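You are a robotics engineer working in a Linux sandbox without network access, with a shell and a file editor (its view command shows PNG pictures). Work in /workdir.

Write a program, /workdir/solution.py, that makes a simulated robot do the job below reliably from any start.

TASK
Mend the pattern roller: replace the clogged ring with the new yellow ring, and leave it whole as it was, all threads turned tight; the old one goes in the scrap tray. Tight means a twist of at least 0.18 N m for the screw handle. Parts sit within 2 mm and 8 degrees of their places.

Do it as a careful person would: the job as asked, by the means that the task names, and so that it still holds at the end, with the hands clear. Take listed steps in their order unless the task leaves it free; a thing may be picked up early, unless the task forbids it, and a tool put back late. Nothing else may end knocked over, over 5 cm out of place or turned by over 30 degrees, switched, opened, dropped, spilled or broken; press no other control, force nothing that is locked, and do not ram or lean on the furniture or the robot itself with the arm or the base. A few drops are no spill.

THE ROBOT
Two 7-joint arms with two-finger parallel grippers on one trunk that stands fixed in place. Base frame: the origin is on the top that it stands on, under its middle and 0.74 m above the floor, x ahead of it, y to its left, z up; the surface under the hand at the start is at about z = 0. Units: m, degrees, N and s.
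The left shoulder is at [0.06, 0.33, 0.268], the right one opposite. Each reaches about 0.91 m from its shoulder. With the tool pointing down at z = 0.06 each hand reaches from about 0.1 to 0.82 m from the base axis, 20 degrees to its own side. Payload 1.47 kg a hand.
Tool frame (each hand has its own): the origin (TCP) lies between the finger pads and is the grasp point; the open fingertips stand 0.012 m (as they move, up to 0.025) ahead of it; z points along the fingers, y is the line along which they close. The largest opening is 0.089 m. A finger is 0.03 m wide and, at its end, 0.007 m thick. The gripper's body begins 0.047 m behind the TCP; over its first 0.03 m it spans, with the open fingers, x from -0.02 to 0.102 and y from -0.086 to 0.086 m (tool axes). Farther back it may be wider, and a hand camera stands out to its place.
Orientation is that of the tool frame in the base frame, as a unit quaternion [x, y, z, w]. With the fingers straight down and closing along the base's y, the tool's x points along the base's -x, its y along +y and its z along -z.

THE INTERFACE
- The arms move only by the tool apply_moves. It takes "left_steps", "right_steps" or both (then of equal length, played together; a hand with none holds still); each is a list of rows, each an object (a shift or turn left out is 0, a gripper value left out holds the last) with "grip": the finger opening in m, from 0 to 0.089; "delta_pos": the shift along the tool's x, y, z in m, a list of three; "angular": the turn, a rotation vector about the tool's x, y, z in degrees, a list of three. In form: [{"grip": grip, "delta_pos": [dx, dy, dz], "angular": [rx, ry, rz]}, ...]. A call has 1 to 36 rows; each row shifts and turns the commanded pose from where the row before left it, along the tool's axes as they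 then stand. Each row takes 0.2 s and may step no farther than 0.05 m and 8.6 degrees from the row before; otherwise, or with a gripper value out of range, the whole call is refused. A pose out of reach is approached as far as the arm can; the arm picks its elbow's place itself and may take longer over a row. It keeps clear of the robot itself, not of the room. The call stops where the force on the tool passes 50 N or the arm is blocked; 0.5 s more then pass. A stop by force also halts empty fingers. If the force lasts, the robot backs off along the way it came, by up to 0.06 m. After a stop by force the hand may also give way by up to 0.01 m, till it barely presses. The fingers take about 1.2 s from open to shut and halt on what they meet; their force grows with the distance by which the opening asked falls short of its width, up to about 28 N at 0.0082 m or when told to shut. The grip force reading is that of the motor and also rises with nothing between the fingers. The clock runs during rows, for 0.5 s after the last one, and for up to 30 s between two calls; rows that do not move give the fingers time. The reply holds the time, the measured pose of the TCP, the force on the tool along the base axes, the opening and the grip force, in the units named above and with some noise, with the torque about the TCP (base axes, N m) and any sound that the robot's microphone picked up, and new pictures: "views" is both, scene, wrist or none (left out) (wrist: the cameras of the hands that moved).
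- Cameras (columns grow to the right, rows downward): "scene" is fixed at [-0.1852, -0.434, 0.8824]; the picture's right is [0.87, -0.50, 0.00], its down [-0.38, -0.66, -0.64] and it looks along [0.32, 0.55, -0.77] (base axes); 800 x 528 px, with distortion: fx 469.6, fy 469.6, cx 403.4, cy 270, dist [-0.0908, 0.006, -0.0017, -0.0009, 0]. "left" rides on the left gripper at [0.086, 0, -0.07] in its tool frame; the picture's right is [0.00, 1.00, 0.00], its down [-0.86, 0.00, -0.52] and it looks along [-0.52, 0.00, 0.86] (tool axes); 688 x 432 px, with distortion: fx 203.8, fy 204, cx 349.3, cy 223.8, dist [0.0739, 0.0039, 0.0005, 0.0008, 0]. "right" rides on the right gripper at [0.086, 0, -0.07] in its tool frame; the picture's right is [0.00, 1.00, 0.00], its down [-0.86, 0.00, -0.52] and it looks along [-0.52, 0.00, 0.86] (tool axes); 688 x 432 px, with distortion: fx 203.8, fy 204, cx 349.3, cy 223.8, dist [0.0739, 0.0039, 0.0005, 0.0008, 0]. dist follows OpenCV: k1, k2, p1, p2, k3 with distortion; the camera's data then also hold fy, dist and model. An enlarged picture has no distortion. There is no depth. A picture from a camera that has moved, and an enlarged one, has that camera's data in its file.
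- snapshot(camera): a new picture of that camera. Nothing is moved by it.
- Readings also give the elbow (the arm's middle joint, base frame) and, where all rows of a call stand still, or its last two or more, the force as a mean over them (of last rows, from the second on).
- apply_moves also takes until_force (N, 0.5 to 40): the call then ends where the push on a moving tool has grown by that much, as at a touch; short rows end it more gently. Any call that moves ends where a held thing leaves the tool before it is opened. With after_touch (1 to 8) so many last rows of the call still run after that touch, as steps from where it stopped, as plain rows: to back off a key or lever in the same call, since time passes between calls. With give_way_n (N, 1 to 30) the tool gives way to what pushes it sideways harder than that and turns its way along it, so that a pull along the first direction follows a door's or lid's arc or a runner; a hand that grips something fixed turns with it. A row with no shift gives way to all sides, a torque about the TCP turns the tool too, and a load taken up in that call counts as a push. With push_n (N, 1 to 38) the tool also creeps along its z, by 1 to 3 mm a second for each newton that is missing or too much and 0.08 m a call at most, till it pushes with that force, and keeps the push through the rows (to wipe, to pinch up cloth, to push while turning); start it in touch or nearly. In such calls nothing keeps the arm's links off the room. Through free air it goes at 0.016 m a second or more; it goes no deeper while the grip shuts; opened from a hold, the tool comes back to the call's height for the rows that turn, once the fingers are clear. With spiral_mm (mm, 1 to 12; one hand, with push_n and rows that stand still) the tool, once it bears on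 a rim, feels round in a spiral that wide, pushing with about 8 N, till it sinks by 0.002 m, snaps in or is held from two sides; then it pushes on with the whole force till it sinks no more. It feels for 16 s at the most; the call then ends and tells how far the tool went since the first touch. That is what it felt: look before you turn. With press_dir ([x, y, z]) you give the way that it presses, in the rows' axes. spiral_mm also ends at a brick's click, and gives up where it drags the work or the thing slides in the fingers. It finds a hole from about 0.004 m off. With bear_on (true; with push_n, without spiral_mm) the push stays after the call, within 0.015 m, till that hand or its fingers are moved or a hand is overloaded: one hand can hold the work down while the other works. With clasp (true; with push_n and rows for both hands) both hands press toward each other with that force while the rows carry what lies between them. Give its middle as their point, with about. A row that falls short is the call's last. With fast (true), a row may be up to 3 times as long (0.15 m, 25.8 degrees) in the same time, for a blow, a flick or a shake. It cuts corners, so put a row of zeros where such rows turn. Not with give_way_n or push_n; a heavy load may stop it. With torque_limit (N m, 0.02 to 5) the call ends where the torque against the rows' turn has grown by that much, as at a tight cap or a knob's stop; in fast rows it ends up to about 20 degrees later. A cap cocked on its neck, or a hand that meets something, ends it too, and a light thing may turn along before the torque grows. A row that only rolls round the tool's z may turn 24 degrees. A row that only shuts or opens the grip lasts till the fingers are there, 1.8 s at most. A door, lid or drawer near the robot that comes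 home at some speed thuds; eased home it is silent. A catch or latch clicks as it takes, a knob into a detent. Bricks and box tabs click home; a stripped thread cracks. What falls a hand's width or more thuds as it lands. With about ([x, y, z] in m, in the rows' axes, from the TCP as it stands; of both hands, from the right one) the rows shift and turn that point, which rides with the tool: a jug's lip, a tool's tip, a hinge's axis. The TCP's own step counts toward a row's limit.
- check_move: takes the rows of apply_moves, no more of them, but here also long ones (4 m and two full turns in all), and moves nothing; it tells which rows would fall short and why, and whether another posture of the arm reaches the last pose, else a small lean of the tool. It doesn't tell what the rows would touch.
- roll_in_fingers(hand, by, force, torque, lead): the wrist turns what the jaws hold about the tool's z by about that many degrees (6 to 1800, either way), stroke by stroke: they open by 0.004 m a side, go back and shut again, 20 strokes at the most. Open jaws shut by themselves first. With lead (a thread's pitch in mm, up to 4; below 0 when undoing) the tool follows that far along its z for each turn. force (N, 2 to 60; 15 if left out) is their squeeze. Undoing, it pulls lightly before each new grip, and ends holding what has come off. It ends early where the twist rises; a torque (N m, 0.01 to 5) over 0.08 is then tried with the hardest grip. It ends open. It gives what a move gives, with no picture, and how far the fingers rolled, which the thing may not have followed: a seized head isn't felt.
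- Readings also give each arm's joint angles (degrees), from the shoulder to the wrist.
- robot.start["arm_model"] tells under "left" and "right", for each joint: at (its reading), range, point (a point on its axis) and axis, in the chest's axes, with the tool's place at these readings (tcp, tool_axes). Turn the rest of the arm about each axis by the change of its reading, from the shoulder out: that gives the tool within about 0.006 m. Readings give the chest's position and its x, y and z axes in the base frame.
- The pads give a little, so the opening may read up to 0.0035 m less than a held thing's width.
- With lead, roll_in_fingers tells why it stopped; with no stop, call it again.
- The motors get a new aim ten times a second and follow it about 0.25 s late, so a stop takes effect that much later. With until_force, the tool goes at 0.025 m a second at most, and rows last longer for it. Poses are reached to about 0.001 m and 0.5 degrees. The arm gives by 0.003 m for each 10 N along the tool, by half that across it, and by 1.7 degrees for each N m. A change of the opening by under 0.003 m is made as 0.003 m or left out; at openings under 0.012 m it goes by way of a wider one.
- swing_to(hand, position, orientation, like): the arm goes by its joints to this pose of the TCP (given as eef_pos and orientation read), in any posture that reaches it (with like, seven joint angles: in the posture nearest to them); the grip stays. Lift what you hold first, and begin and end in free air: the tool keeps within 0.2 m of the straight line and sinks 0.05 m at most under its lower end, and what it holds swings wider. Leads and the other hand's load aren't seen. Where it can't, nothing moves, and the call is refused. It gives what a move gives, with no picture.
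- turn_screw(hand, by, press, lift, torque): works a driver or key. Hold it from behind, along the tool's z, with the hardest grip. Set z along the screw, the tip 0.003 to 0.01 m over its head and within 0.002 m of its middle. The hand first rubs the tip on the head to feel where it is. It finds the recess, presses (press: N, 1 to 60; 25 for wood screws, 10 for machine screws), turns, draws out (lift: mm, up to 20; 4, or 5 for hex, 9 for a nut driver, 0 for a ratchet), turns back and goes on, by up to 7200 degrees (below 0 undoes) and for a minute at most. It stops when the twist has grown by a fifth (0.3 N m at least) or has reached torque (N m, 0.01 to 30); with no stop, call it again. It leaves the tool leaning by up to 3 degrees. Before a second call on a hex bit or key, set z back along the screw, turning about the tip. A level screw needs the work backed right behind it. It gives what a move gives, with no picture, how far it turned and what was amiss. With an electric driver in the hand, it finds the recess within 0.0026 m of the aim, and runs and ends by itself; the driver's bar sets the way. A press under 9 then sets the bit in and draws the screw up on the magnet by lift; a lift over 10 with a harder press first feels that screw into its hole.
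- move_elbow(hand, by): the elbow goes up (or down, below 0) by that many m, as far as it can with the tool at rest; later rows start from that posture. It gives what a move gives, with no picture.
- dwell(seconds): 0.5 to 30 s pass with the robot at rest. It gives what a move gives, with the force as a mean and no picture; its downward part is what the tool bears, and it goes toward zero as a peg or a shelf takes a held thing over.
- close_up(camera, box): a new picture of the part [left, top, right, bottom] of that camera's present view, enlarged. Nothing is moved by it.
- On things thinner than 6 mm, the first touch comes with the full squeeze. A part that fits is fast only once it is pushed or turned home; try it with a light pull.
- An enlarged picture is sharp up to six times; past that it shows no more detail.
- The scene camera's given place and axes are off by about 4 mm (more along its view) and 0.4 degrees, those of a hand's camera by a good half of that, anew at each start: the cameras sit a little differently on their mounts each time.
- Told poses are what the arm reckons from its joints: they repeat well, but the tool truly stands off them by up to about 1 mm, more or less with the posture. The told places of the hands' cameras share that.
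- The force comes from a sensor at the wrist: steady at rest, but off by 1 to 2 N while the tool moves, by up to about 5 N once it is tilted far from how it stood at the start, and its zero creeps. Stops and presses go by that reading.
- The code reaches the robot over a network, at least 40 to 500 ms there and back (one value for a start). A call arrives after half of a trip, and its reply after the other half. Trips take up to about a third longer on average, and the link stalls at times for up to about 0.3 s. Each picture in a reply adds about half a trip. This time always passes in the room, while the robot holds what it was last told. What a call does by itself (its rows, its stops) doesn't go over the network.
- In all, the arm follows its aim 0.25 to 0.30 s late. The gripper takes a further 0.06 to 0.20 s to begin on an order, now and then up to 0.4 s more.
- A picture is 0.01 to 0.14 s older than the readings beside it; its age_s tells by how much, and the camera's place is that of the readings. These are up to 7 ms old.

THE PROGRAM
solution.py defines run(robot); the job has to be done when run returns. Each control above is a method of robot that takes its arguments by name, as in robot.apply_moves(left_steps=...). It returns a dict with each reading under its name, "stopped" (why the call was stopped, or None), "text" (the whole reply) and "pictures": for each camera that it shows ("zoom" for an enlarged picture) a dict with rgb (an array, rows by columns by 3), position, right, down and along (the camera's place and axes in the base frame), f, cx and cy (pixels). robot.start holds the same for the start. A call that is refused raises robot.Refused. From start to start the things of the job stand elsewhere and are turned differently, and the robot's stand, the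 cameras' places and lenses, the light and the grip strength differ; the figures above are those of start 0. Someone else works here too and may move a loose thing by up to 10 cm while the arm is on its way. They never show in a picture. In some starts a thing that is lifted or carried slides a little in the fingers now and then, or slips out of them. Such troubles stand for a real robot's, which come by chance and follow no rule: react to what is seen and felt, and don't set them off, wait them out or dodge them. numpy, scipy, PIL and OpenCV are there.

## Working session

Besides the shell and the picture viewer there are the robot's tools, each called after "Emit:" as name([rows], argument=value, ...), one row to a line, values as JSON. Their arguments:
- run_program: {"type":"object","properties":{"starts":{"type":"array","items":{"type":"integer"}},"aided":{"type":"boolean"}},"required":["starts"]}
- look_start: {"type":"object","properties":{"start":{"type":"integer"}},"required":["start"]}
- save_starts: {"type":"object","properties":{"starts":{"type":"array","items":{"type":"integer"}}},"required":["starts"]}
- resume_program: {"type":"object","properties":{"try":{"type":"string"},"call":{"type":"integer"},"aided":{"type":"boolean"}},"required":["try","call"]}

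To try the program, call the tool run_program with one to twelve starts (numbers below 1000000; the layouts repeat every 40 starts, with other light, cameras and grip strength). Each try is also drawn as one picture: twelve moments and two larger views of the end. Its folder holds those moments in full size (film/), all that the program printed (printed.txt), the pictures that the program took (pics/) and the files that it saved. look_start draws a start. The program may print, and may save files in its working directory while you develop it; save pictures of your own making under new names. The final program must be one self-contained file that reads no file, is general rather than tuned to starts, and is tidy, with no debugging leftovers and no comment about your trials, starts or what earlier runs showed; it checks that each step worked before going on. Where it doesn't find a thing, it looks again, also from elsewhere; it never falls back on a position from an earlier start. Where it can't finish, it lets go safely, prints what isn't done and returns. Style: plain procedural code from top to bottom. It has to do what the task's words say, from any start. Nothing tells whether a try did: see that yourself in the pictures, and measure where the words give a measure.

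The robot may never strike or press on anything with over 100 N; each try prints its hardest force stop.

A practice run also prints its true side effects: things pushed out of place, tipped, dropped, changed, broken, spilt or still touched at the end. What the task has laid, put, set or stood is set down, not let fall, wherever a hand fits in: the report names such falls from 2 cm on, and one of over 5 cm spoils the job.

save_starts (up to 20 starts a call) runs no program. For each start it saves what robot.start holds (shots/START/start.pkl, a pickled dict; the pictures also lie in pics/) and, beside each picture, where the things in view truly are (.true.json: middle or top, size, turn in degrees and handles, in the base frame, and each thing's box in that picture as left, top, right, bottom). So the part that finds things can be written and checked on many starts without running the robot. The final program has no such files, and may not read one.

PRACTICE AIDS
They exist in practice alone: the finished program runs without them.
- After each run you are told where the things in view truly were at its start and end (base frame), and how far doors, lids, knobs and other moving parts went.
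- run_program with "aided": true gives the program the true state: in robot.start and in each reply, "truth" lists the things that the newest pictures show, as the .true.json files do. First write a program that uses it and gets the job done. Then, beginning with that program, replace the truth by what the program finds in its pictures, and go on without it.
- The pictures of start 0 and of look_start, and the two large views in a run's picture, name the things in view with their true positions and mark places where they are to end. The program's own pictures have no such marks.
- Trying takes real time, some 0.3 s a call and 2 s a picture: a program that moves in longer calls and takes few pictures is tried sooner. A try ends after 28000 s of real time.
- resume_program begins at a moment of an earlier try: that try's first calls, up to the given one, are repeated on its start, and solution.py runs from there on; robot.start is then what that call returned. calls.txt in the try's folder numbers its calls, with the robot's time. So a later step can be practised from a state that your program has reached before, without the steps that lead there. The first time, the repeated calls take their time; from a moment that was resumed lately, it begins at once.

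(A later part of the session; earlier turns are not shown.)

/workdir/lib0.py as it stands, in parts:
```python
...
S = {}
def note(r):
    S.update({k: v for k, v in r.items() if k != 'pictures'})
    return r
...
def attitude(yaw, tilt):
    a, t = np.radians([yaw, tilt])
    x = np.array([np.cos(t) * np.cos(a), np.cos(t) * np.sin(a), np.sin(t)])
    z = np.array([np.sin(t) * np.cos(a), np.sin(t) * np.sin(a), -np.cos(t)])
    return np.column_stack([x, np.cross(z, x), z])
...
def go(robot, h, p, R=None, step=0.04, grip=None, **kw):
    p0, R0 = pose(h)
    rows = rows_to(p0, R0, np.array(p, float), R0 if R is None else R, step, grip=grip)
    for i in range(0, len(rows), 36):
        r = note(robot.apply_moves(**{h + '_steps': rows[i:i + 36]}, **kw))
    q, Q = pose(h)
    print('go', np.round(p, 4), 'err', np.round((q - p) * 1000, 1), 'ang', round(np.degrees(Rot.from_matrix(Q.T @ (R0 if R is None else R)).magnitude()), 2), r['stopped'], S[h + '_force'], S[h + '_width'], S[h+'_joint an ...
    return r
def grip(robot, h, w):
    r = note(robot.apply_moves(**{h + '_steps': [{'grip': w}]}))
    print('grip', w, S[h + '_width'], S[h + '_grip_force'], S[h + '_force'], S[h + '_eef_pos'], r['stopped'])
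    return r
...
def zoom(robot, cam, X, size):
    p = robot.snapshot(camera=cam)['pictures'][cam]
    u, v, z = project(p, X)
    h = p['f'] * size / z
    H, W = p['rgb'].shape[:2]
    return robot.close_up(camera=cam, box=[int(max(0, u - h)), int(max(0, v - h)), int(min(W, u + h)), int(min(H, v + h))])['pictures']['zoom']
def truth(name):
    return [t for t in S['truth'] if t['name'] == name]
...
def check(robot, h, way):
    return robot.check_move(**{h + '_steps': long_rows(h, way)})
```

View /workdir/v/a.png

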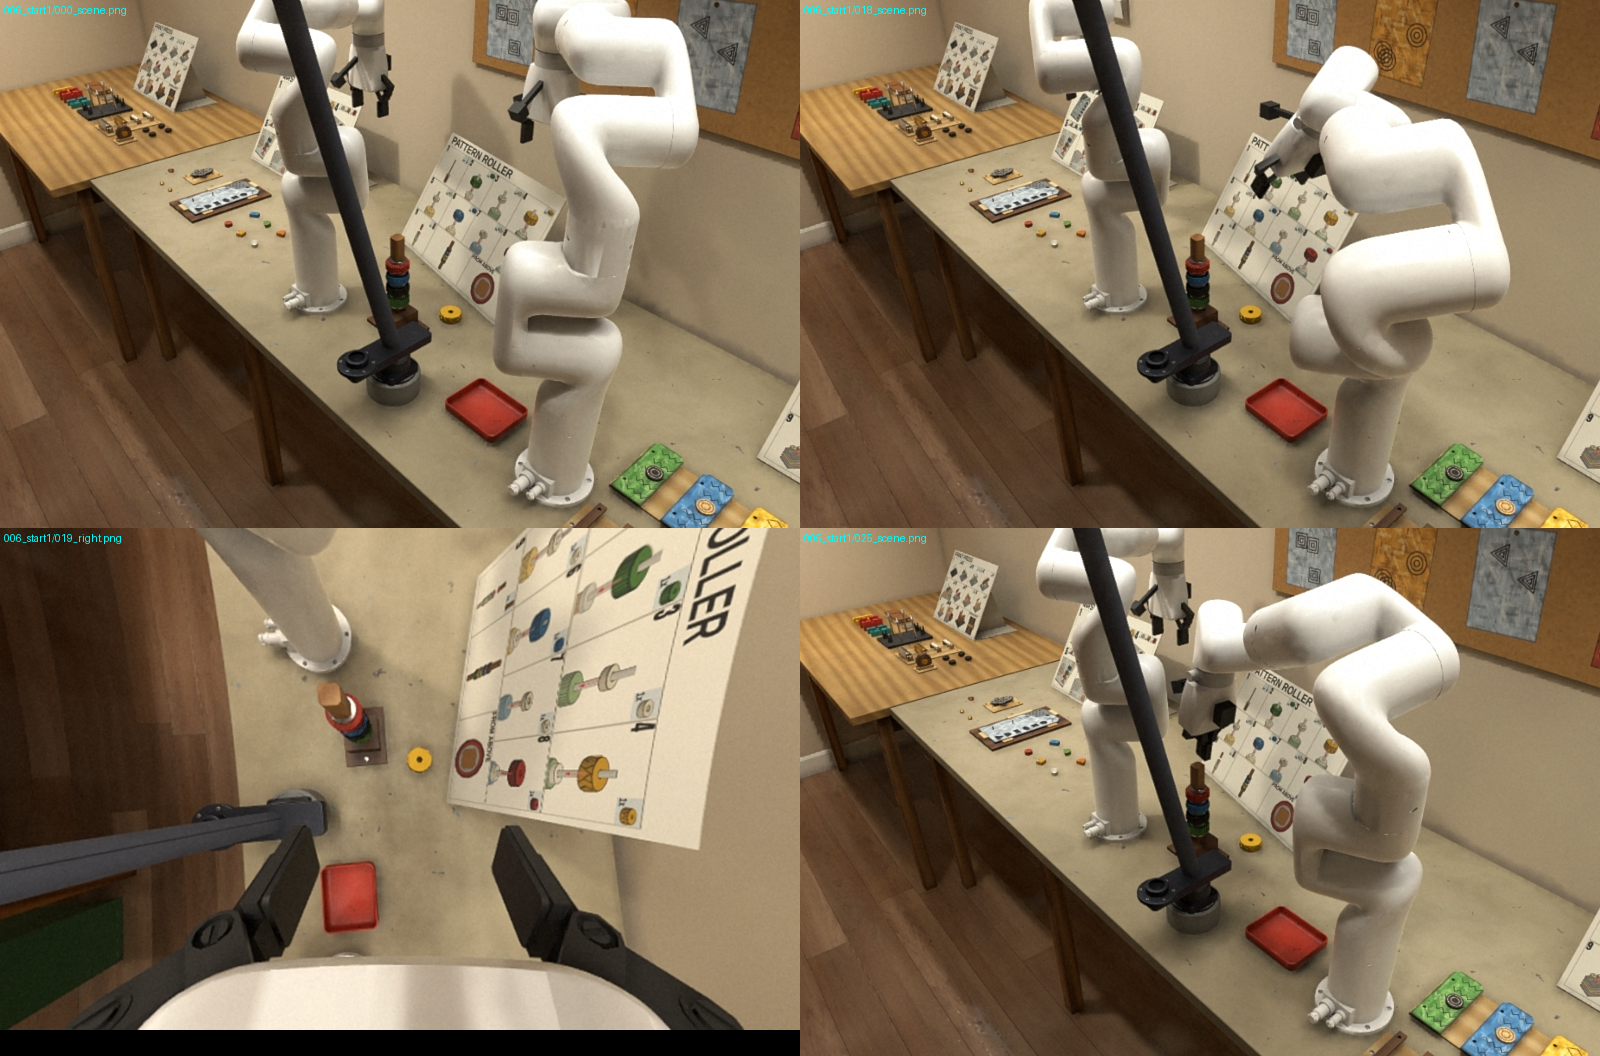

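```bash
cd /workdir; cat >> lib0.py <<'EOF'
def fk(h, q):
    m = S['arm_model'][h]
    R, t = np.eye(3), np.zeros(3)
    pts = []
    for a, p, d in zip(m['axis'], m['point'], np.radians(np.array(q) - m['at'])):
        pts.append(R @ p + t)
        Q = Rot.from_rotvec(np.array(a) / np.linalg.norm(a) * d).as_matrix()
        t = t + R @ (p - Q @ p); R = R @ Q
    o = np.array(S['chest position'])
    return R @ m['tcp'] + t + o, Rot.from_matrix(R @ np.array(m['tool_axes']).T).as_matrix(), np.array(pts) + o
def swing(robot, h, q):
    p, R, _ = fk(h, q)
    r = note(robot.swing_to(hand=h, position=p.tolist(), orientation=Rot.from_matrix(R).as_quat().tolist(), like=list(q)))
    print('swing', q, '->', S[h + '_joint angles'], S[h + '_eef_pos'], r['stopped'], S['clock'])
EOF
python3 - <<'EOF'
exec(open('/workdir/lib0.py').read())
np.set_printoptions(precision=4, suppress=True)
note(pickle.load(open('/workdir/shots/0/start.pkl','rb')))
for h in ('left','right'):
    p,R,pts=fk(h,[0]*7); print(p,R,pts)
    for q in ([-150,0,70,90,0,90,90],[-150,10,70,100,0,90,90]):
        p,R,pts=fk(h,q); print(q,p,R[:,0],R[:,2])
print(fk('right',[23.9, -16.7, 51.9, 124.7, 17.5, 56.9, -17.8]))
EOF
cat > t3.py <<'EOF'
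def run(robot):
    note(robot.start)
    go(robot, 'left', [0.2, 0.66, 0.42], attitude(180, 0))
    swing(robot, 'left', [-160, 0, 80, 90, 0, 90, 100])
    h = 'right'
    go(robot, h, [0.22, -0.05, 0.33], attitude(180, 0))
    robot.snapshot(camera='scene')
    for branch, y0 in ((1, 180), (2, -45)):
      if branch == 2:
          go(robot, h, [0.22, -0.05, 0.33], attitude(70, 0))
          go(robot, h, [0.22, -0.05, 0.33], attitude(-45, 0))
      for c in ((0.13, 0.14), (0.08, 0.09), (0.18, 0.14), (0.13, 0.04), (0.18, 0.04)):
        c = np.array([*c, 0])
        out = []
        for yaw in ((90, 120, 150, 180, 210, 240) if branch == 1 else (-100, -75, -45, -15, 15, 45)):
            r = check(robot, h, [([0.22, -0.05, 0.33], attitude(yaw, 0)), (c + [0, 0, 0.28], attitude(yaw, 0)), (c + [0, 0, 0.13], attitude(yaw, 0))])
            out.append(f"{yaw}:" + ('ok' if 'every' in r['text'] else r['text'].split('(')[1].split(';')[0].replace('the arm would meet', '')))
        print(c, out)
EOF
cat lib0.py t3.py > solution.py
```

```text
[-0.0409  0.33    1.1503] [[-1.     -0.0001  0.    ]
 [ 0.0001 -1.      0.0001]
 [ 0.      0.0001  1.    ]] [[ 0.0601  0.3299  0.2679]
 [ 0.0601  0.3299  0.2679]
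 [ 0.0602  0.3299  0.5609]
 [ 0.1126  0.3299  0.5609]
 [ 0.0351  0.3299  0.9035]
 [ 0.0351  0.3299  0.9035]
 [-0.0409  0.33    1.0005]]
[-150, 0, 70, 90, 0, 90, 90] [0.1418 0.7937 0.3916] [-0.9848  0.1735 -0.    ] [ 0.      0.0001 -1.    ]
[-150, 10, 70, 100, 0, 90, 90] [0.1295 0.762  0.2949] [-0.9725  0.1664 -0.1632] [ 0.1172 -0.256  -0.9595]
[-0.0409 -0.33    1.1503] [[-1.  0.  0.]
 [-0. -1.  0.]
 [ 0.  0.  1.]] [[ 0.0601 -0.3301  0.2679]
 [ 0.0601 -0.3301  0.2679]
 [ 0.0602 -0.3301  0.5609]
 [ 0.1126 -0.3301  0.561 ]
 [ 0.0352 -0.3301  0.9035]
 [ 0.0352 -0.3301  0.9035]
 [-0.0408 -0.3301  1.0005]]
[-150, 0, 70, 90, 0, 90, 90] [ 0.1418 -0.7939  0.3916] [-0.9848 -0.1736 -0.0001] [ 0.0001  0.     -1.    ]
[-150, 10, 70, 100, 0, 90, 90] [ 0.1295 -0.7622  0.2948] [-0.9724 -0.1665 -0.1633] [ 0.1172  0.2561 -0.9595]
(array([0.1347, 0.1252, 0.2594]), array([[ 0.0848,  0.9963,  0.0163],
       [ 0.9813, -0.0864,  0.1722],
       [ 0.173 ,  0.0014, -0.9849]]), array([[ 0.0601, -0.3301,  0.2679],
       [ 0.0601, -0.3301,  0.2679],
       [-0.0168, -0.3642,  0.5485],
       [-0.0053, -0.3139,  0.5579],
       [ 0.1014,  0.0137,  0.4899],
       [ 0.1014,  0.0137,  0.4899],
       [ 0.1323,  0.0994,  0.4069]]))
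```

Emit:
run_program(starts=[1], aided=true)

```text
start 1: the program ran to its end; ended at 32 s after 66 calls; force stops 0; side effects: none; picture: runs/007_start1/film.png
truly, at the start (base frame, m): green ring middle [0.13, 0.14, 0.071], turned -90.0 degrees; yellow ring middle [0.232, 0.086, 0.009], turned 98.0 degrees; spacer middle [0.13, 0.14, 0.111], turned -90.0 degrees; blue ring middle [0.13, 0.14, 0.125], turned -90.0 degrees; spacer middle [0.13, 0.14, 0.138], turned -90.0 degrees; red ring middle [0.13, 0.14, 0.152], turned -90.0 degrees; screw handle middle [0.13, 0.14, 0.188], turned -90.0 degrees; clogged ring middle [0.13, 0.14, 0.098], turned -90.0 degrees; scrap top [0.08, -0.16, 0.004], turned -90.0 degrees; pattern roller leaflet middle [0.415, 0.185, 0.133], turned -102.0 degrees; triangular tile middle [0.152, 0.631, 0.006], turned -70.0 degrees; arched tile middle [0.15, 0.7, 0.006], turned -110.0 degrees; roller spindle middle [0.13, 0.14, 0.091], turned -90.0 degrees; oval tile middle [0.07, 0.63, 0.006], turned -120.0 degrees
truly, at the end (base frame, m): green ring middle [0.13, 0.14, 0.071], turned -90.0 degrees; yellow ring middle [0.232, 0.086, 0.009], turned 98.0 degrees; blue ring middle [0.13, 0.14, 0.125], turned -90.0 degrees; red ring middle [0.13, 0.14, 0.152], turned -90.0 degrees; screw handle middle [0.13, 0.14, 0.188], turned -90.0 degrees; clogged ring middle [0.13, 0.14, 0.098], turned -90.0 degrees; scrap top [0.08, -0.16, 0.004], turned -90.0 degrees; roller spindle middle [0.13, 0.14, 0.091], turned -90.0 degrees; scrap tray middle [0.08, -0.16, 0.011], turned -90.0 degrees; oblong tile middle [0.15, 0.77, 0.006], turned -55.0 degrees; pattern roller leaflet middle [0.415, 0.185, 0.133], turned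 -102.0 degrees; round tile middle [0.07, 0.77, 0.006], turned -90.0 degrees; arched tile middle [0.15, 0.7, 0.006], turned -110.0 degrees; jumbo hangtag middle [0.125, 0.92, 0.017], turned -90.0 degrees; square tile middle [0.07, 0.7, 0.006], turned -65.0 degrees; triangular tile middle [0.152, 0.631, 0.006], turned -70.0 degrees
go [0.2  0.66 0.42] err [-0.6 -0.4 -0.1] ang 0.16 None [0.1, -0.2, -0.2] 0.0888 [-56.3, -20.6, -8.1, 105.6, -2.7, 94.9, 115.8] 1.9
swing [-160, 0, 80, 90, 0, 90, 100] -> [-145.5, 0.0, 65.5, 90.0, 0.1, 89.9, 99.9] [0.1418, 0.7943, 0.3922] None 4.8
go [ 0.22 -0.05  0.33] err [-0.4 -0.8 -0.3] ang 0.28 None [-0.2, -0.2, -0.2] 0.0888 [45.8, -31.5, 10.8, 128.6, 5.6, 82.3, -125.6] 6.6
[0.13 0.14 0.  ] ['90:ok', '120:ok', '150:ok', '180:ok', '210:ok', '240:ok']
[0.08 0.09 0.  ] ['90:ok', '120:ok', '150:ok', '180:ok', '210:ok', '240:ok']
[0.18 0.14 0.  ] ['90:ok', '120:ok', '150:ok', '180:ok', '210:ok', '240:ok']
[0.13 0.04 0.  ] ['90:ok', '120:ok', '150:ok', '180:ok', '210:ok', '240:ok']
[0.18 0.04 0.  ] ['90:ok', '120:ok', '150:ok', '180:ok', '210:ok', '240:ok']
go [ 0.22 -0.05  0.33] err [ 0.3  0.8 -0.3] ang 0.26 None [-0.3, -0.1, -0.1] 0.0888 [21.6, -35.5, 27.9, 127.6, 16.0, 85.0, -26.6] 19.7
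go [ 0.22 -0.05  0.33] err [ 0.9 -0.1 -0.2] ang 0.16 None [0.0, 0.0, -0.2] 0.0888 [-9.1, -50.7, 43.7, 125.8, 32.4, 94.9, 70.2] 23.5
[0.13 0.14 0.  ] ['-100:ok', '-75:ok', '-45:ok', '-15:ok', '15:ok', '45:ok']
[0.08 0.09 0.  ] ['-100:ok', '-75:ok', '-45:ok', '-15:ok', '15:ok', '45:ok']
[0.18 0.14 0.  ] ['-100:ok', '-75:ok', '-45:ok', '-15:ok', '15:ok', '45:ok']
[0.13 0.04 0.  ] ['-100:ok', '-75:ok', '-45:ok', '-15:ok', '15:ok', '45:ok']
[0.18 0.04 0.  ] ['-100:ok', '-75:ok', '-45:ok', '-15:ok', '15:ok', '45:ok']
```

```bash
cd /workdir; cat >> lib0.py <<'EOF'
def brief(r, h='right'):
    print('   ', ' | '.join(l for l in r['text'].split('\n') if not l.startswith(('left' if h == 'right' else 'right', 'chest', h + '_elbow'))))
def show(robot, *names):
    t = robot.snapshot(camera='right')['truth']
    for x in t:
        if x['name'] in names: print('      T', x['name'], x.get('centre'), x['yaw'], x.get('tilt'))
EOF
cat > t4.py <<'EOF'
def run(robot):
    note(robot.start)
    c = np.array(truth('screw handle')[0]['centre']); c[2] = 0
    go(robot, 'left', [0.2, 0.66, 0.42], attitude(180, 0))
    swing(robot, 'left', [-160, 0, 80, 90, 0, 90, 100])
    h = 'right'
    go(robot, h, [0.22, -0.05, 0.33], attitude(180, 0))
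    go(robot, h, c + [0, 0, 0.27], attitude(90, 0), grip=0.05)
    go(robot, h, c + [0, 0, 0.203], attitude(90, 0))
    brief(grip(robot, h, 0.0))
    for k in range(6):
        r = note(robot.roll_in_fingers(hand=h, by=-360, lead=-2, force=30))
        brief(r); show(robot, 'screw handle', 'roller spindle')
        if S['right_width'] < 0.027: break
    go(robot, h, c + [0, 0, 0.26])
    show(robot, 'screw handle', 'roller spindle')
    zoom(robot, h, c + [0, 0, 0.19], 0.05)
EOF
cat lib0.py t4.py > solution.py
```

```text
(no output)
```

Emit:
run_program(starts=[1], aided=true)

```text
start 1: the program ran to its end; ended at 231 s after 22 calls; force stops 0; side effects: none; picture: runs/008_start1/film.png
truly, at the start (base frame, m): green ring middle [0.13, 0.14, 0.071], turned -90.0 degrees; yellow ring middle [0.232, 0.086, 0.009], turned 98.0 degrees; spacer middle [0.13, 0.14, 0.111], turned -90.0 degrees; blue ring middle [0.13, 0.14, 0.125], turned -90.0 degrees; spacer middle [0.13, 0.14, 0.138], turned -90.0 degrees; red ring middle [0.13, 0.14, 0.152], turned -90.0 degrees; screw handle middle [0.13, 0.14, 0.188], turned -90.0 degrees; clogged ring middle [0.13, 0.14, 0.098], turned -90.0 degrees; scrap top [0.08, -0.16, 0.004], turned -90.0 degrees; pattern roller leaflet middle [0.415, 0.185, 0.133], turned -102.0 degrees; triangular tile middle [0.152, 0.631, 0.006], turned -70.0 degrees; arched tile middle [0.15, 0.7, 0.006], turned -110.0 degrees; roller spindle middle [0.13, 0.14, 0.091], turned -90.0 degrees; oval tile middle [0.07, 0.63, 0.006], turned -120.0 degrees
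truly, at the end (base frame, m): green ring middle [0.13, 0.14, 0.071], turned -90.0 degrees; yellow ring middle [0.232, 0.086, 0.009], turned 98.0 degrees; spacer middle [0.13, 0.14, 0.111], turned -90.0 degrees; blue ring middle [0.13, 0.14, 0.125], turned -90.0 degrees; spacer middle [0.13, 0.14, 0.138], turned -90.0 degrees; red ring middle [0.13, 0.14, 0.152], turned -90.0 degrees; screw handle middle [0.13, 0.14, 0.195], turned -106.0 degrees; clogged ring middle [0.13, 0.14, 0.098], turned -90.0 degrees; scrap top [0.08, -0.16, 0.004], turned -90.0 degrees; roller spindle middle [0.13, 0.14, 0.091], turned -90.0 degrees; pattern roller leaflet middle [0.415, 0.185, 0.133], turned -102.0 degrees; oblong tile middle [0.15, 0.77, 0.006], turned -55.0 degrees; round tile middle [0.07, 0.77, 0.006], turned -90.0 degrees; scrap tray middle [0.08, -0.16, 0.011], turned -90.0 degrees; arched tile middle [0.15, 0.7, 0.006], turned -110.0 degrees; jumbo hangtag middle [0.125, 0.92, 0.017], turned -90.0 degrees
, 0.707, -0.007, 0.013] | right_force: [-0.2, -0.1, 0.1] | right_mean force: [-0.24, -0.02, 0.02] | right_ft_torque: [0.01, -0.02, 0.0] | right_width: 0.036 | right_grip_force: 0.1 | right_joint angles: [40.6, 5.0, 42.5, 115.8, -4.6, 62.2, -4.8] | fingers rolled: -360.0 | strokes: 4
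      T screw handle [0.13, 0.14, 0.19] -90.0 0
      T roller spindle [0.13, 0.14, 0.091] -88.0 0
    clock: 130.7 | right_eef_pos: [0.1287, 0.1427, 0.2083] | right_orientation: [0.708, 0.706, -0.009, 0.019] | right_force: [-0.2, 0.2, 0.1] | right_mean force: [-0.29, 0.13, 0.15] | right_ft_torque: [-0.03, -0.04, 0.01] | right_width: 0.036 | right_grip_force: 0.1 | right_joint angles: [41.1, 5.6, 42.4, 114.9, -5.4, 63.2, -3.9] | fingers rolled: -360.0 | strokes: 4
      T screw handle [0.13, 0.14, 0.192] -90.0 0
      T roller spindle [0.13, 0.14, 0.091] -88.0 0
    clock: 157.5 | right_eef_pos: [0.1277, 0.1429, 0.2109] | right_orientation: [0.708, -0.706, 0.015, 0.004] | right_force: [-0.1, 0.0, 0.3] | right_mean force: [-0.18, -0.26, 0.35] | right_ft_torque: [0.01, -0.01, 0.0] | right_width: 0.036 | right_grip_force: 0.0 | right_joint angles: [6.2, 20.9, 83.6, 114.4, -23.6, 66.8, -170.3] | fingers rolled: -360.0 | strokes: 3
      T screw handle [0.13, 0.14, 0.193] -90.0 0
      T roller spindle [0.13, 0.14, 0.091] -90.0 0
    clock: 192.6 | right_eef_pos: [0.1269, 0.143, 0.2131] | right_orientation: [0.708, -0.706, 0.012, -0.001] | right_force: [-0.3, -0.1, 0.4] | right_mean force: [-0.39, -0.18, 0.39] | right_ft_torque: [0.03, -0.04, 0.01] | right_width: 0.036 | right_grip_force: 0.0 | right_joint angles: [4.5, 21.4, 85.7, 114.9, -24.6, 66.4, -169.6] | fingers rolled: -360.0 | strokes: 3
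      T screw handle [0.13, 0.14, 0.194] -90.0 0
      T roller spindle [0.13, 0.14, 0.091] -90.0 0
    clock: 227.5 | right_eef_pos: [0.1277, 0.1431, 0.2143] | right_orientation: [-0.599, 0.801, -0.007, 0.002] | right_force: [-0.4, 0.0, 0.4] | right_mean force: [-0.4, -0.32, 0.38] | right_ft_torque: [0.02, -0.06, 0.01] | right_width: 0.036 | right_grip_force: 0.0 | right_joint angles: [16.4, 6.8, 67.9, 116.0, -8.0, 62.1, -165.7] | fingers rolled: -360.0 | strokes: 3
      T screw handle [0.13, 0.14, 0.195] -106.0 0
      T roller spindle [0.13, 0.14, 0.091] -90.0 0
go [0.13 0.14 0.26] err [0.8 0.2 0. ] ang 0.11 None [-0.2, -0.1, 0.5] 0.036 [13.7, 0.6, 68.3, 111.3, -1.4, 68.8, -171.0] 229.3
      T screw handle [0.13, 0.14, 0.195] -106.0 0
      T roller spindle [0.13, 0.14, 0.091] -90.0 0
```

```bash
cd /workdir; cat runs/008_start1/calls.txt; grep -n "fingers rolled" runs/008_start1/printed.txt | cut -c1-420 | head -2; head -7 runs/008_start1/printed.txt | cut -c1-400
cat > t5.py <<'EOF'
def run(robot):
    note(robot.start)
    c = np.array([0.13, 0.14, 0])
    h = 'right'
    brief(robot.start)
    z = 0.203
    for k in range(26):
        # undo: counter-clockwise from above
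        if k:
            note(robot.apply_moves(right_steps=[{'angular': [0, 0, 22.5]}] * 8))
        else:
            grip(robot, h, 0.04)
            go(robot, h, c + [0, 0, z], attitude(0, 0))
        go(robot, h, c + [0, 0, z], attitude(0, 0))
        grip(robot, h, 0.0)
        r = note(robot.apply_moves(right_steps=[{'angular': [0, 0, -22.5], 'delta_pos': [0, 0, -0.000625 / 8]}] * 8 + [{}, {}]))
        z += 0.000625
        brief(r)
        if k > 12:
            r = note(robot.apply_moves(right_steps=[{'delta_pos': [0, 0, -0.002]}, {}, {}, {}]))
            print('pull', S['right_mean force'], S['right_eef_pos'])
            show(robot, 'screw handle', 'roller spindle')
            r = note(robot.apply_moves(right_steps=[{'delta_pos': [0, 0, 0.002]}, {}, {}]))
        else: show(robot, 'screw handle', 'roller spindle')
        grip(robot, h, 0.04)
EOF
cat lib0.py t5.py > solution.py
```

```text
1 1.9 s apply_moves
2 4.8 s swing_to
3 6.6 s apply_moves
4 10.2 s apply_moves
5 11.5 s apply_moves
6 13.2 s apply_moves
7 51.8 s roll_in_fingers
8 52.1 s snapshot
9 91.9 s roll_in_fingers
10 92.2 s snapshot
11 130.7 s roll_in_fingers
12 130.9 s snapshot
13 157.5 s roll_in_fingers
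14 157.8 s snapshot
15 192.6 s roll_in_fingers
16 192.8 s snapshot
17 227.5 s roll_in_fingers
18 227.8 s snapshot
19 229.3 s apply_moves
20 229.6 s snapshot
21 230.1 s snapshot
22 230.6 s close_up
8:    clock: 51.8 | right_eef_pos: [0.1292, 0.1405, 0.205] | right_orientation: [0.708, 0.707, -0.004, 0.009] | right_force: [-0.1, 0.1, 0.1] | right_mean force: [-0.16, 0.07, 0.08] | right_ft_torque: [-0.02, -0.01, 0.0] | right_width: 0.036 | right_grip_force: 0.1 | right_joint angles: [39.7, 4.3, 43.1, 116.9, -3.9, 61.0, -5.2] | fingers rolled: -360.0 | strokes: 4
11:    clock: 91.9 | right_eef_pos: [0.13, 0.1416, 0.2067] | right_orientation: [0.708, 0.707, -0.007, 0.013] | right_force: [-0.2, -0.1, 0.1] | right_mean force: [-0.24, -0.02, 0.02] | right_ft_torque: [0.01, -0.02, 0.0] | right_width: 0.036 | right_grip_force: 0.1 | right_joint angles: [40.6, 5.0, 42.5, 115.8, -4.6, 62.2, -4.8] | fingers rolled: -360.0 | strokes: 4
go [0.2  0.66 0.42] err [-0.6 -0.4 -0.1] ang 0.16 None [0.1, -0.2, -0.2] 0.0888 [-56.3, -20.6, -8.1, 105.6, -2.7, 94.9, 115.8] 1.9
swing [-160, 0, 80, 90, 0, 90, 100] -> [-145.5, 0.0, 65.5, 90.0, 0.1, 89.9, 99.9] [0.1418, 0.7943, 0.3922] None 4.8
go [ 0.22 -0.05  0.33] err [-0.4 -0.8 -0.3] ang 0.28 None [-0.2, -0.2, -0.2] 0.0888 [45.8, -31.5, 10.8, 128.6, 5.6, 82.3, -125.6] 6.6
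go [0.13 0.14 0.27] err [ 0.1  0.  -0.3] ang 0.4 None [0.0, 0.0, 0.0] 0.0499 [37.5, -0.4, 43.7, 110.4, 0.7, 69.8, -9.1] 10.2
go [0.13  0.14  0.203] err [-0.3 -0.2 -0.2] ang 0.3 None [0.0, -0.2, -0.1] 0.0499 [38.3, 3.6, 44.1, 118.1, -3.1, 59.5, -6.2] 11.5
grip 0.0 0.024 28.1 [0.0, 0.0, 0.0] [0.1301, 0.1398, 0.203] None
    clock: 13.2 | right_eef_pos: [0.1301, 0.1398, 0.203] | right_orientation: [0.706, 0.708, 0.0, 0.001] | right_force: [0.0, 0.0, 0.0] | right_mean force: [-0.07, -0.09, 0.05] | right_ft_torque: [0.0, -0.01, 0.0] | right_width: 0.024 | right_grip_force: 28.1 | right_joint angles: [38.3, 3.5, 44.1, 118.2, -3.0, 59.4, -6.2] | right joints allow a turn about the tool's z of: [180.0, -170.0]
```

Emit:
resume_program(try="008_start1", call=5, aided=true)

```text
start 1: the program ran to its end; ended at 311 s after 183 calls; force stops 0; side effects: none; picture: runs/009_start1/film.png
truly, at the start (base frame, m): green ring middle [0.13, 0.14, 0.071], turned -90.0 degrees; yellow ring middle [0.232, 0.086, 0.009], turned 98.0 degrees; spacer middle [0.13, 0.14, 0.111], turned -90.0 degrees; blue ring middle [0.13, 0.14, 0.125], turned -90.0 degrees; spacer middle [0.13, 0.14, 0.138], turned -90.0 degrees; red ring middle [0.13, 0.14, 0.152], turned -90.0 degrees; screw handle middle [0.13, 0.14, 0.188], turned -90.0 degrees; clogged ring middle [0.13, 0.14, 0.098], turned -90.0 degrees; scrap top [0.08, -0.16, 0.004], turned -90.0 degrees; pattern roller leaflet middle [0.415, 0.185, 0.133], turned -102.0 degrees; triangular tile middle [0.152, 0.631, 0.006], turned -70.0 degrees; arched tile middle [0.15, 0.7, 0.006], turned -110.0 degrees; roller spindle middle [0.13, 0.14, 0.091], turned -90.0 degrees; oval tile middle [0.07, 0.63, 0.006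], turned -120.0 degrees
truly, at the end (base frame, m): green ring middle [0.13, 0.14, 0.071], turned -89.0 degrees; yellow ring middle [0.232, 0.086, 0.009], turned 98.0 degrees; spacer middle [0.13, 0.14, 0.111], turned -89.0 degrees; blue ring middle [0.13, 0.14, 0.125], turned -89.0 degrees; spacer middle [0.13, 0.14, 0.138], turned -89.0 degrees; red ring middle [0.13, 0.14, 0.152], turned -89.0 degrees; screw handle middle [0.13, 0.14, 0.195], turned -90.0 degrees; clogged ring middle [0.13, 0.14, 0.098], turned -89.0 degrees; scrap top [0.08, -0.16, 0.004], turned -90.0 degrees; roller spindle middle [0.13, 0.14, 0.091], turned -89.0 degrees; pattern roller leaflet middle [0.415, 0.185, 0.133], turned -102.0 degrees; scrap tray middle [0.08, -0.16, 0.011], turned -90.0 degrees; oblong tile middle [0.15, 0.77, 0.006], turned -55.0 degrees; round tile middle [0.07, 0.77, 0.006], turned -90.0 degrees; arched tile middle [0.15, 0.7, 0.006], turned -110.0 degrees; jumbo hangtag middle [0.125, 0.92, 0.017], turned -90.0 degrees
.04 0.04 0.0 [-0.4, -0.2, 0.4] [0.13, 0.1402, 0.218] None
go [0.13   0.14   0.2174] err [ 0.3  0.3 -0.1] ang 0.47 None [-0.5, -0.2, 0.4] 0.04 [43.0, 2.0, 39.0, 117.0, -1.7, 61.2, 82.6] 275.9
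grip 0.0 0.024 27.8 [-0.6, -0.3, 0.5] [0.1302, 0.1402, 0.2173] None
    clock: 280.4 | right_eef_pos: [0.13, 0.14, 0.2188] | right_orientation: [-0.001, 1.0, 0.003, 0.003] | right_force: [-0.5, -0.4, 0.3] | right_mean force: [-0.59, -0.47, 0.41] | right_ft_torque: [0.05, -0.04, 0.0] | right_width: 0.024 | right_grip_force: 28.0 | right_joint angles: [39.5, 1.9, 42.6, 117.0, -1.7, 61.3, -97.3] | right joints allow a turn about the tool's z of: [270.0, -120.0]
pull [-0.68, -0.27, -0.16] [0.1302, 0.1401, 0.2206]
      T screw handle [0.131, 0.14, 0.198] -90.0 1
      T roller spindle [0.13, 0.14, 0.091] -89.0 0
grip 0.04 0.04 0.1 [-0.3, -0.2, 0.3] [0.1302, 0.1401, 0.2183] None
go [0.13  0.14  0.218] err [-0.9  0.4 -0.4] ang 0.26 None [-0.2, -0.6, 0.6] 0.04 [43.2, 2.2, 39.0, 116.7, -1.8, 61.6, 83.1] 288.9
grip 0.0 0.024 27.9 [-0.4, -0.3, 0.3] [0.1302, 0.1403, 0.2174] None
    clock: 293.4 | right_eef_pos: [0.1293, 0.1403, 0.2188] | right_orientation: [0.001, 1.0, 0.002, 0.001] | right_force: [-0.3, -0.3, 0.2] | right_mean force: [-0.3, -0.4, 0.37] | right_ft_torque: [0.04, -0.08, 0.0] | right_width: 0.024 | right_grip_force: 27.8 | right_joint angles: [39.2, 2.1, 42.9, 116.8, -1.7, 61.5, -96.9] | right joints allow a turn about the tool's z of: [270.0, -80.0]
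pull [-0.47, -0.37, -0.3] [0.1292, 0.1402, 0.2205]
      T screw handle [0.129, 0.14, 0.198] 90.0 0
      T roller spindle [0.13, 0.14, 0.091] -89.0 0
grip 0.04 0.04 0.0 [-0.6, -0.1, 0.4] [0.1297, 0.1405, 0.2178] None
go [0.13   0.14   0.2186] err [0.3 0.6 0.6] ang 0.58 None [-0.5, -0.3, 0.5] 0.04 [43.2, 2.0, 38.9, 116.6, -1.9, 61.7, 82.5] 301.8
grip 0.0 0.024 27.5 [-0.4, -0.3, 0.5] [0.1303, 0.1405, 0.2192] None
    clock: 306.3 | right_eef_pos: [0.1301, 0.1404, 0.2194] | right_orientation: [-0.002, 1.0, 0.002, 0.0] | right_force: [-0.6, -0.3, 0.4] | right_mean force: [-0.69, -0.31, 0.42] | right_ft_torque: [0.03, -0.03, 0.01] | right_width: 0.024 | right_grip_force: 27.6 | right_joint angles: [39.4, 2.1, 42.6, 116.6, -1.6, 61.7, -97.5] | right joints allow a turn about the tool's z of: [270.0, -120.0]
pull [-0.56, -0.27, -0.09] [0.1297, 0.1403, 0.2221]
      T screw handle [0.13, 0.14, 0.198] -90.0 1
      T roller spindle [0.13, 0.14, 0.091] -89.0 0
grip 0.04 0.04 0.0 [-0.5, -0.2, 0.5] [0.1298, 0.1402, 0.2198] None
```

```bash
cd /workdir; grep -E "pull|T screw" runs/009_start1/printed.txt | cut -c1-150; grep -o "right_ft_torque: [^|]*" runs/009_start1/printed.txt | tr '\n' ' '; grep -iE "sound|heard|click" runs/009_start1/printed.txt | head -3;  sed -n 20,40p runs/009_start1/calls.txt
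```

```text
      T screw handle [0.13, 0.14, 0.188] 90.0 0
      T screw handle [0.13, 0.14, 0.189] -90.0 0
      T screw handle [0.13, 0.14, 0.19] 90.0 0
      T screw handle [0.13, 0.14, 0.19] -90.0 0
      T screw handle [0.13, 0.14, 0.191] 90.0 0
      T screw handle [0.13, 0.14, 0.192] -90.0 0
      T screw handle [0.129, 0.14, 0.192] 90.0 0
      T screw handle [0.13, 0.14, 0.193] -90.0 0
      T screw handle [0.13, 0.14, 0.193] 90.0 0
      T screw handle [0.13, 0.14, 0.194] -90.0 0
      T screw handle [0.13, 0.141, 0.195] 90.0 0
      T screw handle [0.13, 0.14, 0.195] -90.0 0
      T screw handle [0.129, 0.14, 0.196] 90.0 0
pull [-0.65, -0.12, -0.46] [0.1305, 0.1403, 0.2127]
      T screw handle [0.131, 0.14, 0.197] -90.0 0
pull [-0.27, -0.06, -0.3] [0.1302, 0.1404, 0.2146]
      T screw handle [0.129, 0.14, 0.198] 90.0 0
pull [-0.34, -0.19, -0.16] [0.1299, 0.1404, 0.2151]
      T screw handle [0.13, 0.14, 0.198] -90.0 0
pull [-0.39, -0.17, -0.19] [0.1303, 0.1399, 0.2162]
      T screw handle [0.131, 0.14, 0.198] 90.0 0
pull [-0.41, -0.38, 0.0] [0.1299, 0.1398, 0.2166]
      T screw handle [0.129, 0.14, 0.198] -90.0 0
pull [-0.3, -0.21, -0.1] [0.1298, 0.1398, 0.2169]
      T screw handle [0.13, 0.139, 0.197] 90.0 1
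pull [-0.38, -0.13, -0.24] [0.1305, 0.1398, 0.2178]
      T screw handle [0.131, 0.14, 0.198] -90.0 0
pull [-0.39, -0.23, -0.06] [0.1301, 0.1403, 0.218]
      T screw handle [0.129, 0.14, 0.198] 90.0 0
pull [-0.39, -0.31, -0.15] [0.13, 0.1396, 0.2185]
      T screw handle [0.13, 0.139, 0.197] -90.0 0
pull [-0.37, -0.23, -0.1] [0.1299, 0.1402, 0.2194]
      T screw handle [0.129, 0.14, 0.198] 90.0 1
pull [-0.68, -0.27, -0.16] [0.1302, 0.1401, 0.2206]
      T screw handle [0.131, 0.14, 0.198] -90.0 1
pull [-0.47, -0.37, -0.3] [0.1292, 0.1402, 0.2205]
      T screw handle [0.129, 0.14, 0.198] 90.0 0
pull [-0.56, -0.27, -0.09] [0.1297, 0.1403, 0.2221]
      T screw handle [0.13, 0.14, 0.198] -90.0 1
right_ft_torque: [0.03, 0.0, 0.0]  right_ft_torque: [0.16, 0.18, -0.01]  right_ft_torque: [0.02, -0.01, 0.0]  right_ft_torque: [0.0, -0.09, 0.01]  right_ft_torque: [0.02, 0.06, 0.01]  right_ft_torque: [0.18, 0.22, 0.0]  right_ft_torque: [0.03, -0.03, -0.01]  right_ft_torque: [0.02, -0.03, 0.0]  right_ft_torque: [0.01, -0.06, 0.01]  right_ft_torque: [0.06, -0.04, -0.01]  right_ft_torque: [0.02, -0.04, -0.01]  right_ft_torque: [0.06, -0.07, -0.03]  right_ft_torque: [0.16, 0.18, 0.02]  right_ft_torque: [0.01, -0.01, 0.0]  right_ft_torque: [-0.01, -0.02, 0.0]  right_ft_torque: [0.03, -0.06, 0.01]  right_ft_torque: [0.03, -0.03, 0.0]  right_ft_torque: [0.03, -0.05, 0.01]  right_ft_torque: [0.04, -0.09, 0.01]  right_ft_torque: [0.06, -0.03, 0.0]  right_ft_torque: [0.0, -0.04, 0.01]  right_ft_torque: [0.04, -0.08, 0.0]  right_ft_torque: [0.04, -0.06, 0.0]  right_ft_torque: [0.03, -0.09, 0.0]  right_ft_torque: [0.05, -0.04, 0.0]  right_ft_torque: [0.04, -0.08, 0.0]  right_ft_torque: [0.03, -0.03, 0.01]  20 36.6 s apply_moves
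21 38.2 s apply_moves
22 41.1 s apply_moves
23 41.4 s snapshot
24 43.0 s apply_moves
25 45.4 s apply_moves
26 46.4 s apply_moves
27 48.0 s apply_moves
28 50.8 s apply_moves
29 51.1 s snapshot
30 52.6 s apply_moves
31 55.1 s apply_moves
32 56.1 s apply_moves
33 57.7 s apply_moves
34 60.6 s apply_moves
35 60.9 s snapshot
36 62.4 s apply_moves
37 64.9 s apply_moves
38 66.0 s apply_moves
39 67.7 s apply_moves
40 70.6 s apply_moves
```

```bash
cd /workdir; cat >> lib0.py <<'EOF'
def tip(w):
    return 0.055 * np.sqrt(1 - ((w / 2 - 0.0089) / 0.055) ** 2) - 0.0299
def tcp_for(xy, zb, w, yaw, tilt):
    t = np.radians(tilt)
    drop = 0.015 * np.sin(t) + tip(w) * np.cos(t)
    back = 0.0 if tilt == 0 else -0.015 * np.cos(t) + tip(w) * np.sin(t) + 0.003
    a = np.radians(yaw)
    return np.array([xy[0] - back * np.cos(a), xy[1] - back * np.sin(a), zb + 0.002 + drop])
EOF
cat > t6.py <<'EOF'
def run(robot):
    note(robot.start)
    c = np.array([0.13, 0.14, 0])
    h = 'right'
    up = np.array([0, 0, 1.0])
    go(robot, h, c + [0, 0, 0.21], attitude(180, 0))
    grip(robot, h, 0.0)
    go(robot, h, c + [0, 0, 0.25])
    zoom(robot, h, c + [0, 0, 0.2], 0.045)
    go(robot, h, [0.30, -0.30, 0.25])
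    go(robot, h, [0.30, -0.30, 0.05])
    brief(go(robot, h, [0.30, -0.30, 0.036], until_force=3))
    grip(robot, h, 0.05)
    go(robot, h, [0.30, -0.30, 0.10])
    zoom(robot, h, [0.30, -0.30, 0.03], 0.05)
    go(robot, h, [0.30, -0.30, 0.25])
    spots = [(0.22, -0.24), (0.30, -0.20), (0.22, -0.15), (0.30, -0.11)]
    for (name, zb, w), spot in zip([('red ring', 0.143, 0.048), ('spacer', 0.134, 0.032), ('blue ring', 0.116, 0.048), ('spacer', 0.107, 0.032)], spots):
        go(robot, h, c + [0, 0, 0.23], grip=w + 0.016)
        zoom(robot, h, c + [0, 0, 0.15], 0.05)
        p = tcp_for(c, zb, w, 180, 0)
        go(robot, h, p, until_force=10)
        grip(robot, h, 0.0)
        zoom(robot, h, c + [0, 0, zb + 0.01], 0.04)
        go(robot, h, p + up * (0.195 - zb), until_force=10)
        zoom(robot, h, c + [0, 0, 0.2], 0.045)
        show(robot, name)
        go(robot, h, [*spot, p[2] + 0.195 - zb])
        go(robot, h, [*spot, p[2] + 0.008 - zb])
        go(robot, h, [*spot, p[2] - 0.004 - zb], until_force=3)
        grip(robot, h, w + 0.016)
        go(robot, h, [*spot, 0.08])
        zoom(robot, h, [*spot, 0.01], 0.05)
        go(robot, h, [*spot, 0.23])
    go(robot, h, [0.2, -0.1, 0.25], attitude(180, 31), grip=0.089)
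    robot.snapshot(camera=h)
    go(robot, h, c + [0, 0, 0.23], attitude(110, 30), grip=0.064)
    zoom(robot, h, c + [0, 0, 0.15], 0.04)
    p = tcp_for(c, 0.089, 0.048, 110, 30)
    go(robot, h, p, until_force=10)
    grip(robot, h, 0.0)
    robot.snapshot(camera=h); robot.close_up(camera='scene', box=[330, 170, 500, 340])
    go(robot, h, p + up * (0.195 - 0.089), until_force=10)
    zoom(robot, h, c + [0, 0, 0.2], 0.045)
    show(robot, 'clogged ring')
EOF
cat lib0.py t6.py > solution.py
```

```text
(no output)
```

Emit:
resume_program(try="009_start1", call=183, aided=true)

```text
start 1: the program ran to its end; ended at 453 s after 102 calls; force stops 0; side effects: pr worn is still touched; picture: runs/010_start1/film.png
truly, at the start (base frame, m): green ring middle [0.13, 0.14, 0.071], turned -90.0 degrees; yellow ring middle [0.232, 0.086, 0.009], turned 98.0 degrees; spacer middle [0.13, 0.14, 0.111], turned -90.0 degrees; blue ring middle [0.13, 0.14, 0.125], turned -90.0 degrees; spacer middle [0.13, 0.14, 0.138], turned -90.0 degrees; red ring middle [0.13, 0.14, 0.152], turned -90.0 degrees; screw handle middle [0.13, 0.14, 0.188], turned -90.0 degrees; clogged ring middle [0.13, 0.14, 0.098], turned -90.0 degrees; scrap top [0.08, -0.16, 0.004], turned -90.0 degrees; pattern roller leaflet middle [0.415, 0.185, 0.133], turned -102.0 degrees; triangular tile middle [0.152, 0.631, 0.006], turned -70.0 degrees; arched tile middle [0.15, 0.7, 0.006], turned -110.0 degrees; roller spindle middle [0.13, 0.14, 0.091], turned -90.0 degrees; oval tile middle [0.07, 0.63, 0.006], turned -120.0 degrees
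truly, at the end (base frame, m): green ring middle [0.13, 0.14, 0.071], turned -89.0 degrees; spacer middle [0.13, 0.14, 0.085], turned -89.0 degrees; yellow ring middle [0.232, 0.086, 0.009], turned 98.0 degrees; screw handle middle [0.3, -0.301, 0.027], turned -90.0 degrees; clogged ring middle [0.13, 0.138, 0.198], turned -89.0 degrees; scrap top [0.08, -0.16, 0.004], turned -90.0 degrees; roller spindle middle [0.13, 0.14, 0.091], turned -89.0 degrees; pattern roller leaflet middle [0.415, 0.185, 0.133], turned -102.0 degrees; scrap tray middle [0.08, -0.16, 0.011], turned -90.0 degrees; oblong tile middle [0.15, 0.77, 0.006], turned -55.0 degrees; round tile middle [0.07, 0.77, 0.006], turned -90.0 degrees; arched tile middle [0.15, 0.7, 0.006], turned -110.0 degrees; jumbo hangtag middle [0.125, 0.92, 0.017], turned -90.0 degrees; square tile middle [0.07, 0.7, 0.006], turned -65.0 degrees; triangular tile middle [0.152, 0.631, 0.006], turned -70.0 degrees; oval tile middle [0.07, 0.63, 0.006], turned -120.0 degrees
400.4
grip 0.064 0.064 0.0 [-0.5, -0.2, 0.4] [0.2201, -0.1498, 0.0253] None
go [ 0.22 -0.15  0.08] err [-0.1 -0.8  0.1] ang 0.23 None [-0.4, -0.3, 0.5] 0.064 [90.4, -45.2, -52.5, 170.2, -45.7, 51.4, -99.4] 403.1
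go [ 0.22 -0.15  0.23] err [-0.4  1.  -0.2] ang 0.11 None [-0.3, -0.2, 0.4] 0.064 [92.6, -59.4, -33.0, 153.6, -28.2, 82.1, -101.4] 405.6
go [0.13 0.14 0.23] err [ 0.6  0.  -0.5] ang 0.36 None [0.0, -0.2, 0.4] 0.048 [118.4, 1.5, -37.3, 115.3, 1.1, 63.7, -99.1] 408.0
go [0.13   0.14   0.1336] err [ 0.  -0.2  0.4] ang 0.23 None [-0.6, -0.1, 0.7] 0.0484 [119.1, 10.0, -38.7, 123.9, 8.5, 48.6, -104.6] 413.5
grip 0.0 0.0319 28.0 [-0.4, 0.1, 1.2] [0.1299, 0.1399, 0.1341] None
go [0.13   0.14   0.2216] err [ 0.2 -0.3 -0.4] ang 0.11 None [-0.5, -0.1, 0.4] 0.0319 [118.4, 1.8, -37.3, 116.4, 1.4, 62.1, -99.4] 420.3
      T spacer [0.13, 0.14, 0.198] -89.0 0
      T spacer [0.3, -0.2, 0.005] -89.0 0
go [ 0.3    -0.11    0.2216] err [-0.4  0.7 -0. ] ang 0.0 None [-0.5, -0.3, 0.2] 0.0319 [96.1, -41.5, -45.1, 142.8, -29.4, 71.6, -110.7] 424.0
go [ 0.3    -0.11    0.0346] err [ 0.1 -0.3  0.8] ang 0.0 None [-0.6, -0.2, 0.5] 0.0319 [119.0, -12.5, -82.0, 157.4, -27.6, 27.2, -117.6] 425.8
go [ 0.3    -0.11    0.0226] err [0.3 0.3 3.8] ang 0.11 stopped in row 1 (right hand): the force on the tool changed by as much as was asked; the commanded pose now lies on the row's line, as far along as the tool got [-0.4, -0.2, 0.5] 0.0319 [128.0, -9.3, -90.3, 157.7, -23.1, 24.0, -120.8] 427.3
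grip 0.048 0.048 0.2 [-0.5, -0.2, 0.6] [0.3004, -0.1096, 0.0265] None
go [ 0.3  -0.11  0.08] err [-0.6 -0.3  0.5] ang 0.16 None [-0.6, -0.4, 0.0] 0.048 [101.4, -23.4, -63.0, 155.8, -33.1, 40.1, -112.9] 430.0
go [ 0.3  -0.11  0.23] err [0.7 0.1 0. ] ang 0.11 None [-0.6, -0.1, 0.3] 0.048 [95.1, -41.2, -43.8, 141.8, -28.4, 72.5, -111.5] 432.4
go [ 0.2  -0.1   0.25] err [-0.1  0.9  0.7] ang 0.23 None [-0.5, -1.2, -0.9] 0.0888 [104.8, -40.7, -52.4, 136.6, -3.5, 86.0, -114.8] 434.1
go [0.13 0.14 0.23] err [-0.5 -0.5 -0.5] ang 0.53 None [-0.9, -1.3, 0.2] 0.064 [103.9, -14.8, -25.8, 140.5, 19.5, 29.0, -47.7] 437.1
go [0.1305 0.1386 0.1184] err [0.2 1.7 2.9] ang 0.52 None [-0.9, -2.1, 6.1] 0.064 [111.9, 1.2, -30.3, 142.7, 58.1, 17.1, -81.8] 443.2
grip 0.0 0.0451 25.4 [-0.7, -3.6, 7.0] [0.1309, 0.1406, 0.1215] None
go [0.1305 0.1386 0.2244] err [-0.2 -0.2 -2.9] ang 0.14 None [-0.9, -1.2, -0.4] 0.0451 [106.6, -14.8, -28.4, 141.9, 20.2, 26.7, -48.7] 451.2
      T clogged ring [0.13, 0.138, 0.198] -89.0 1
```

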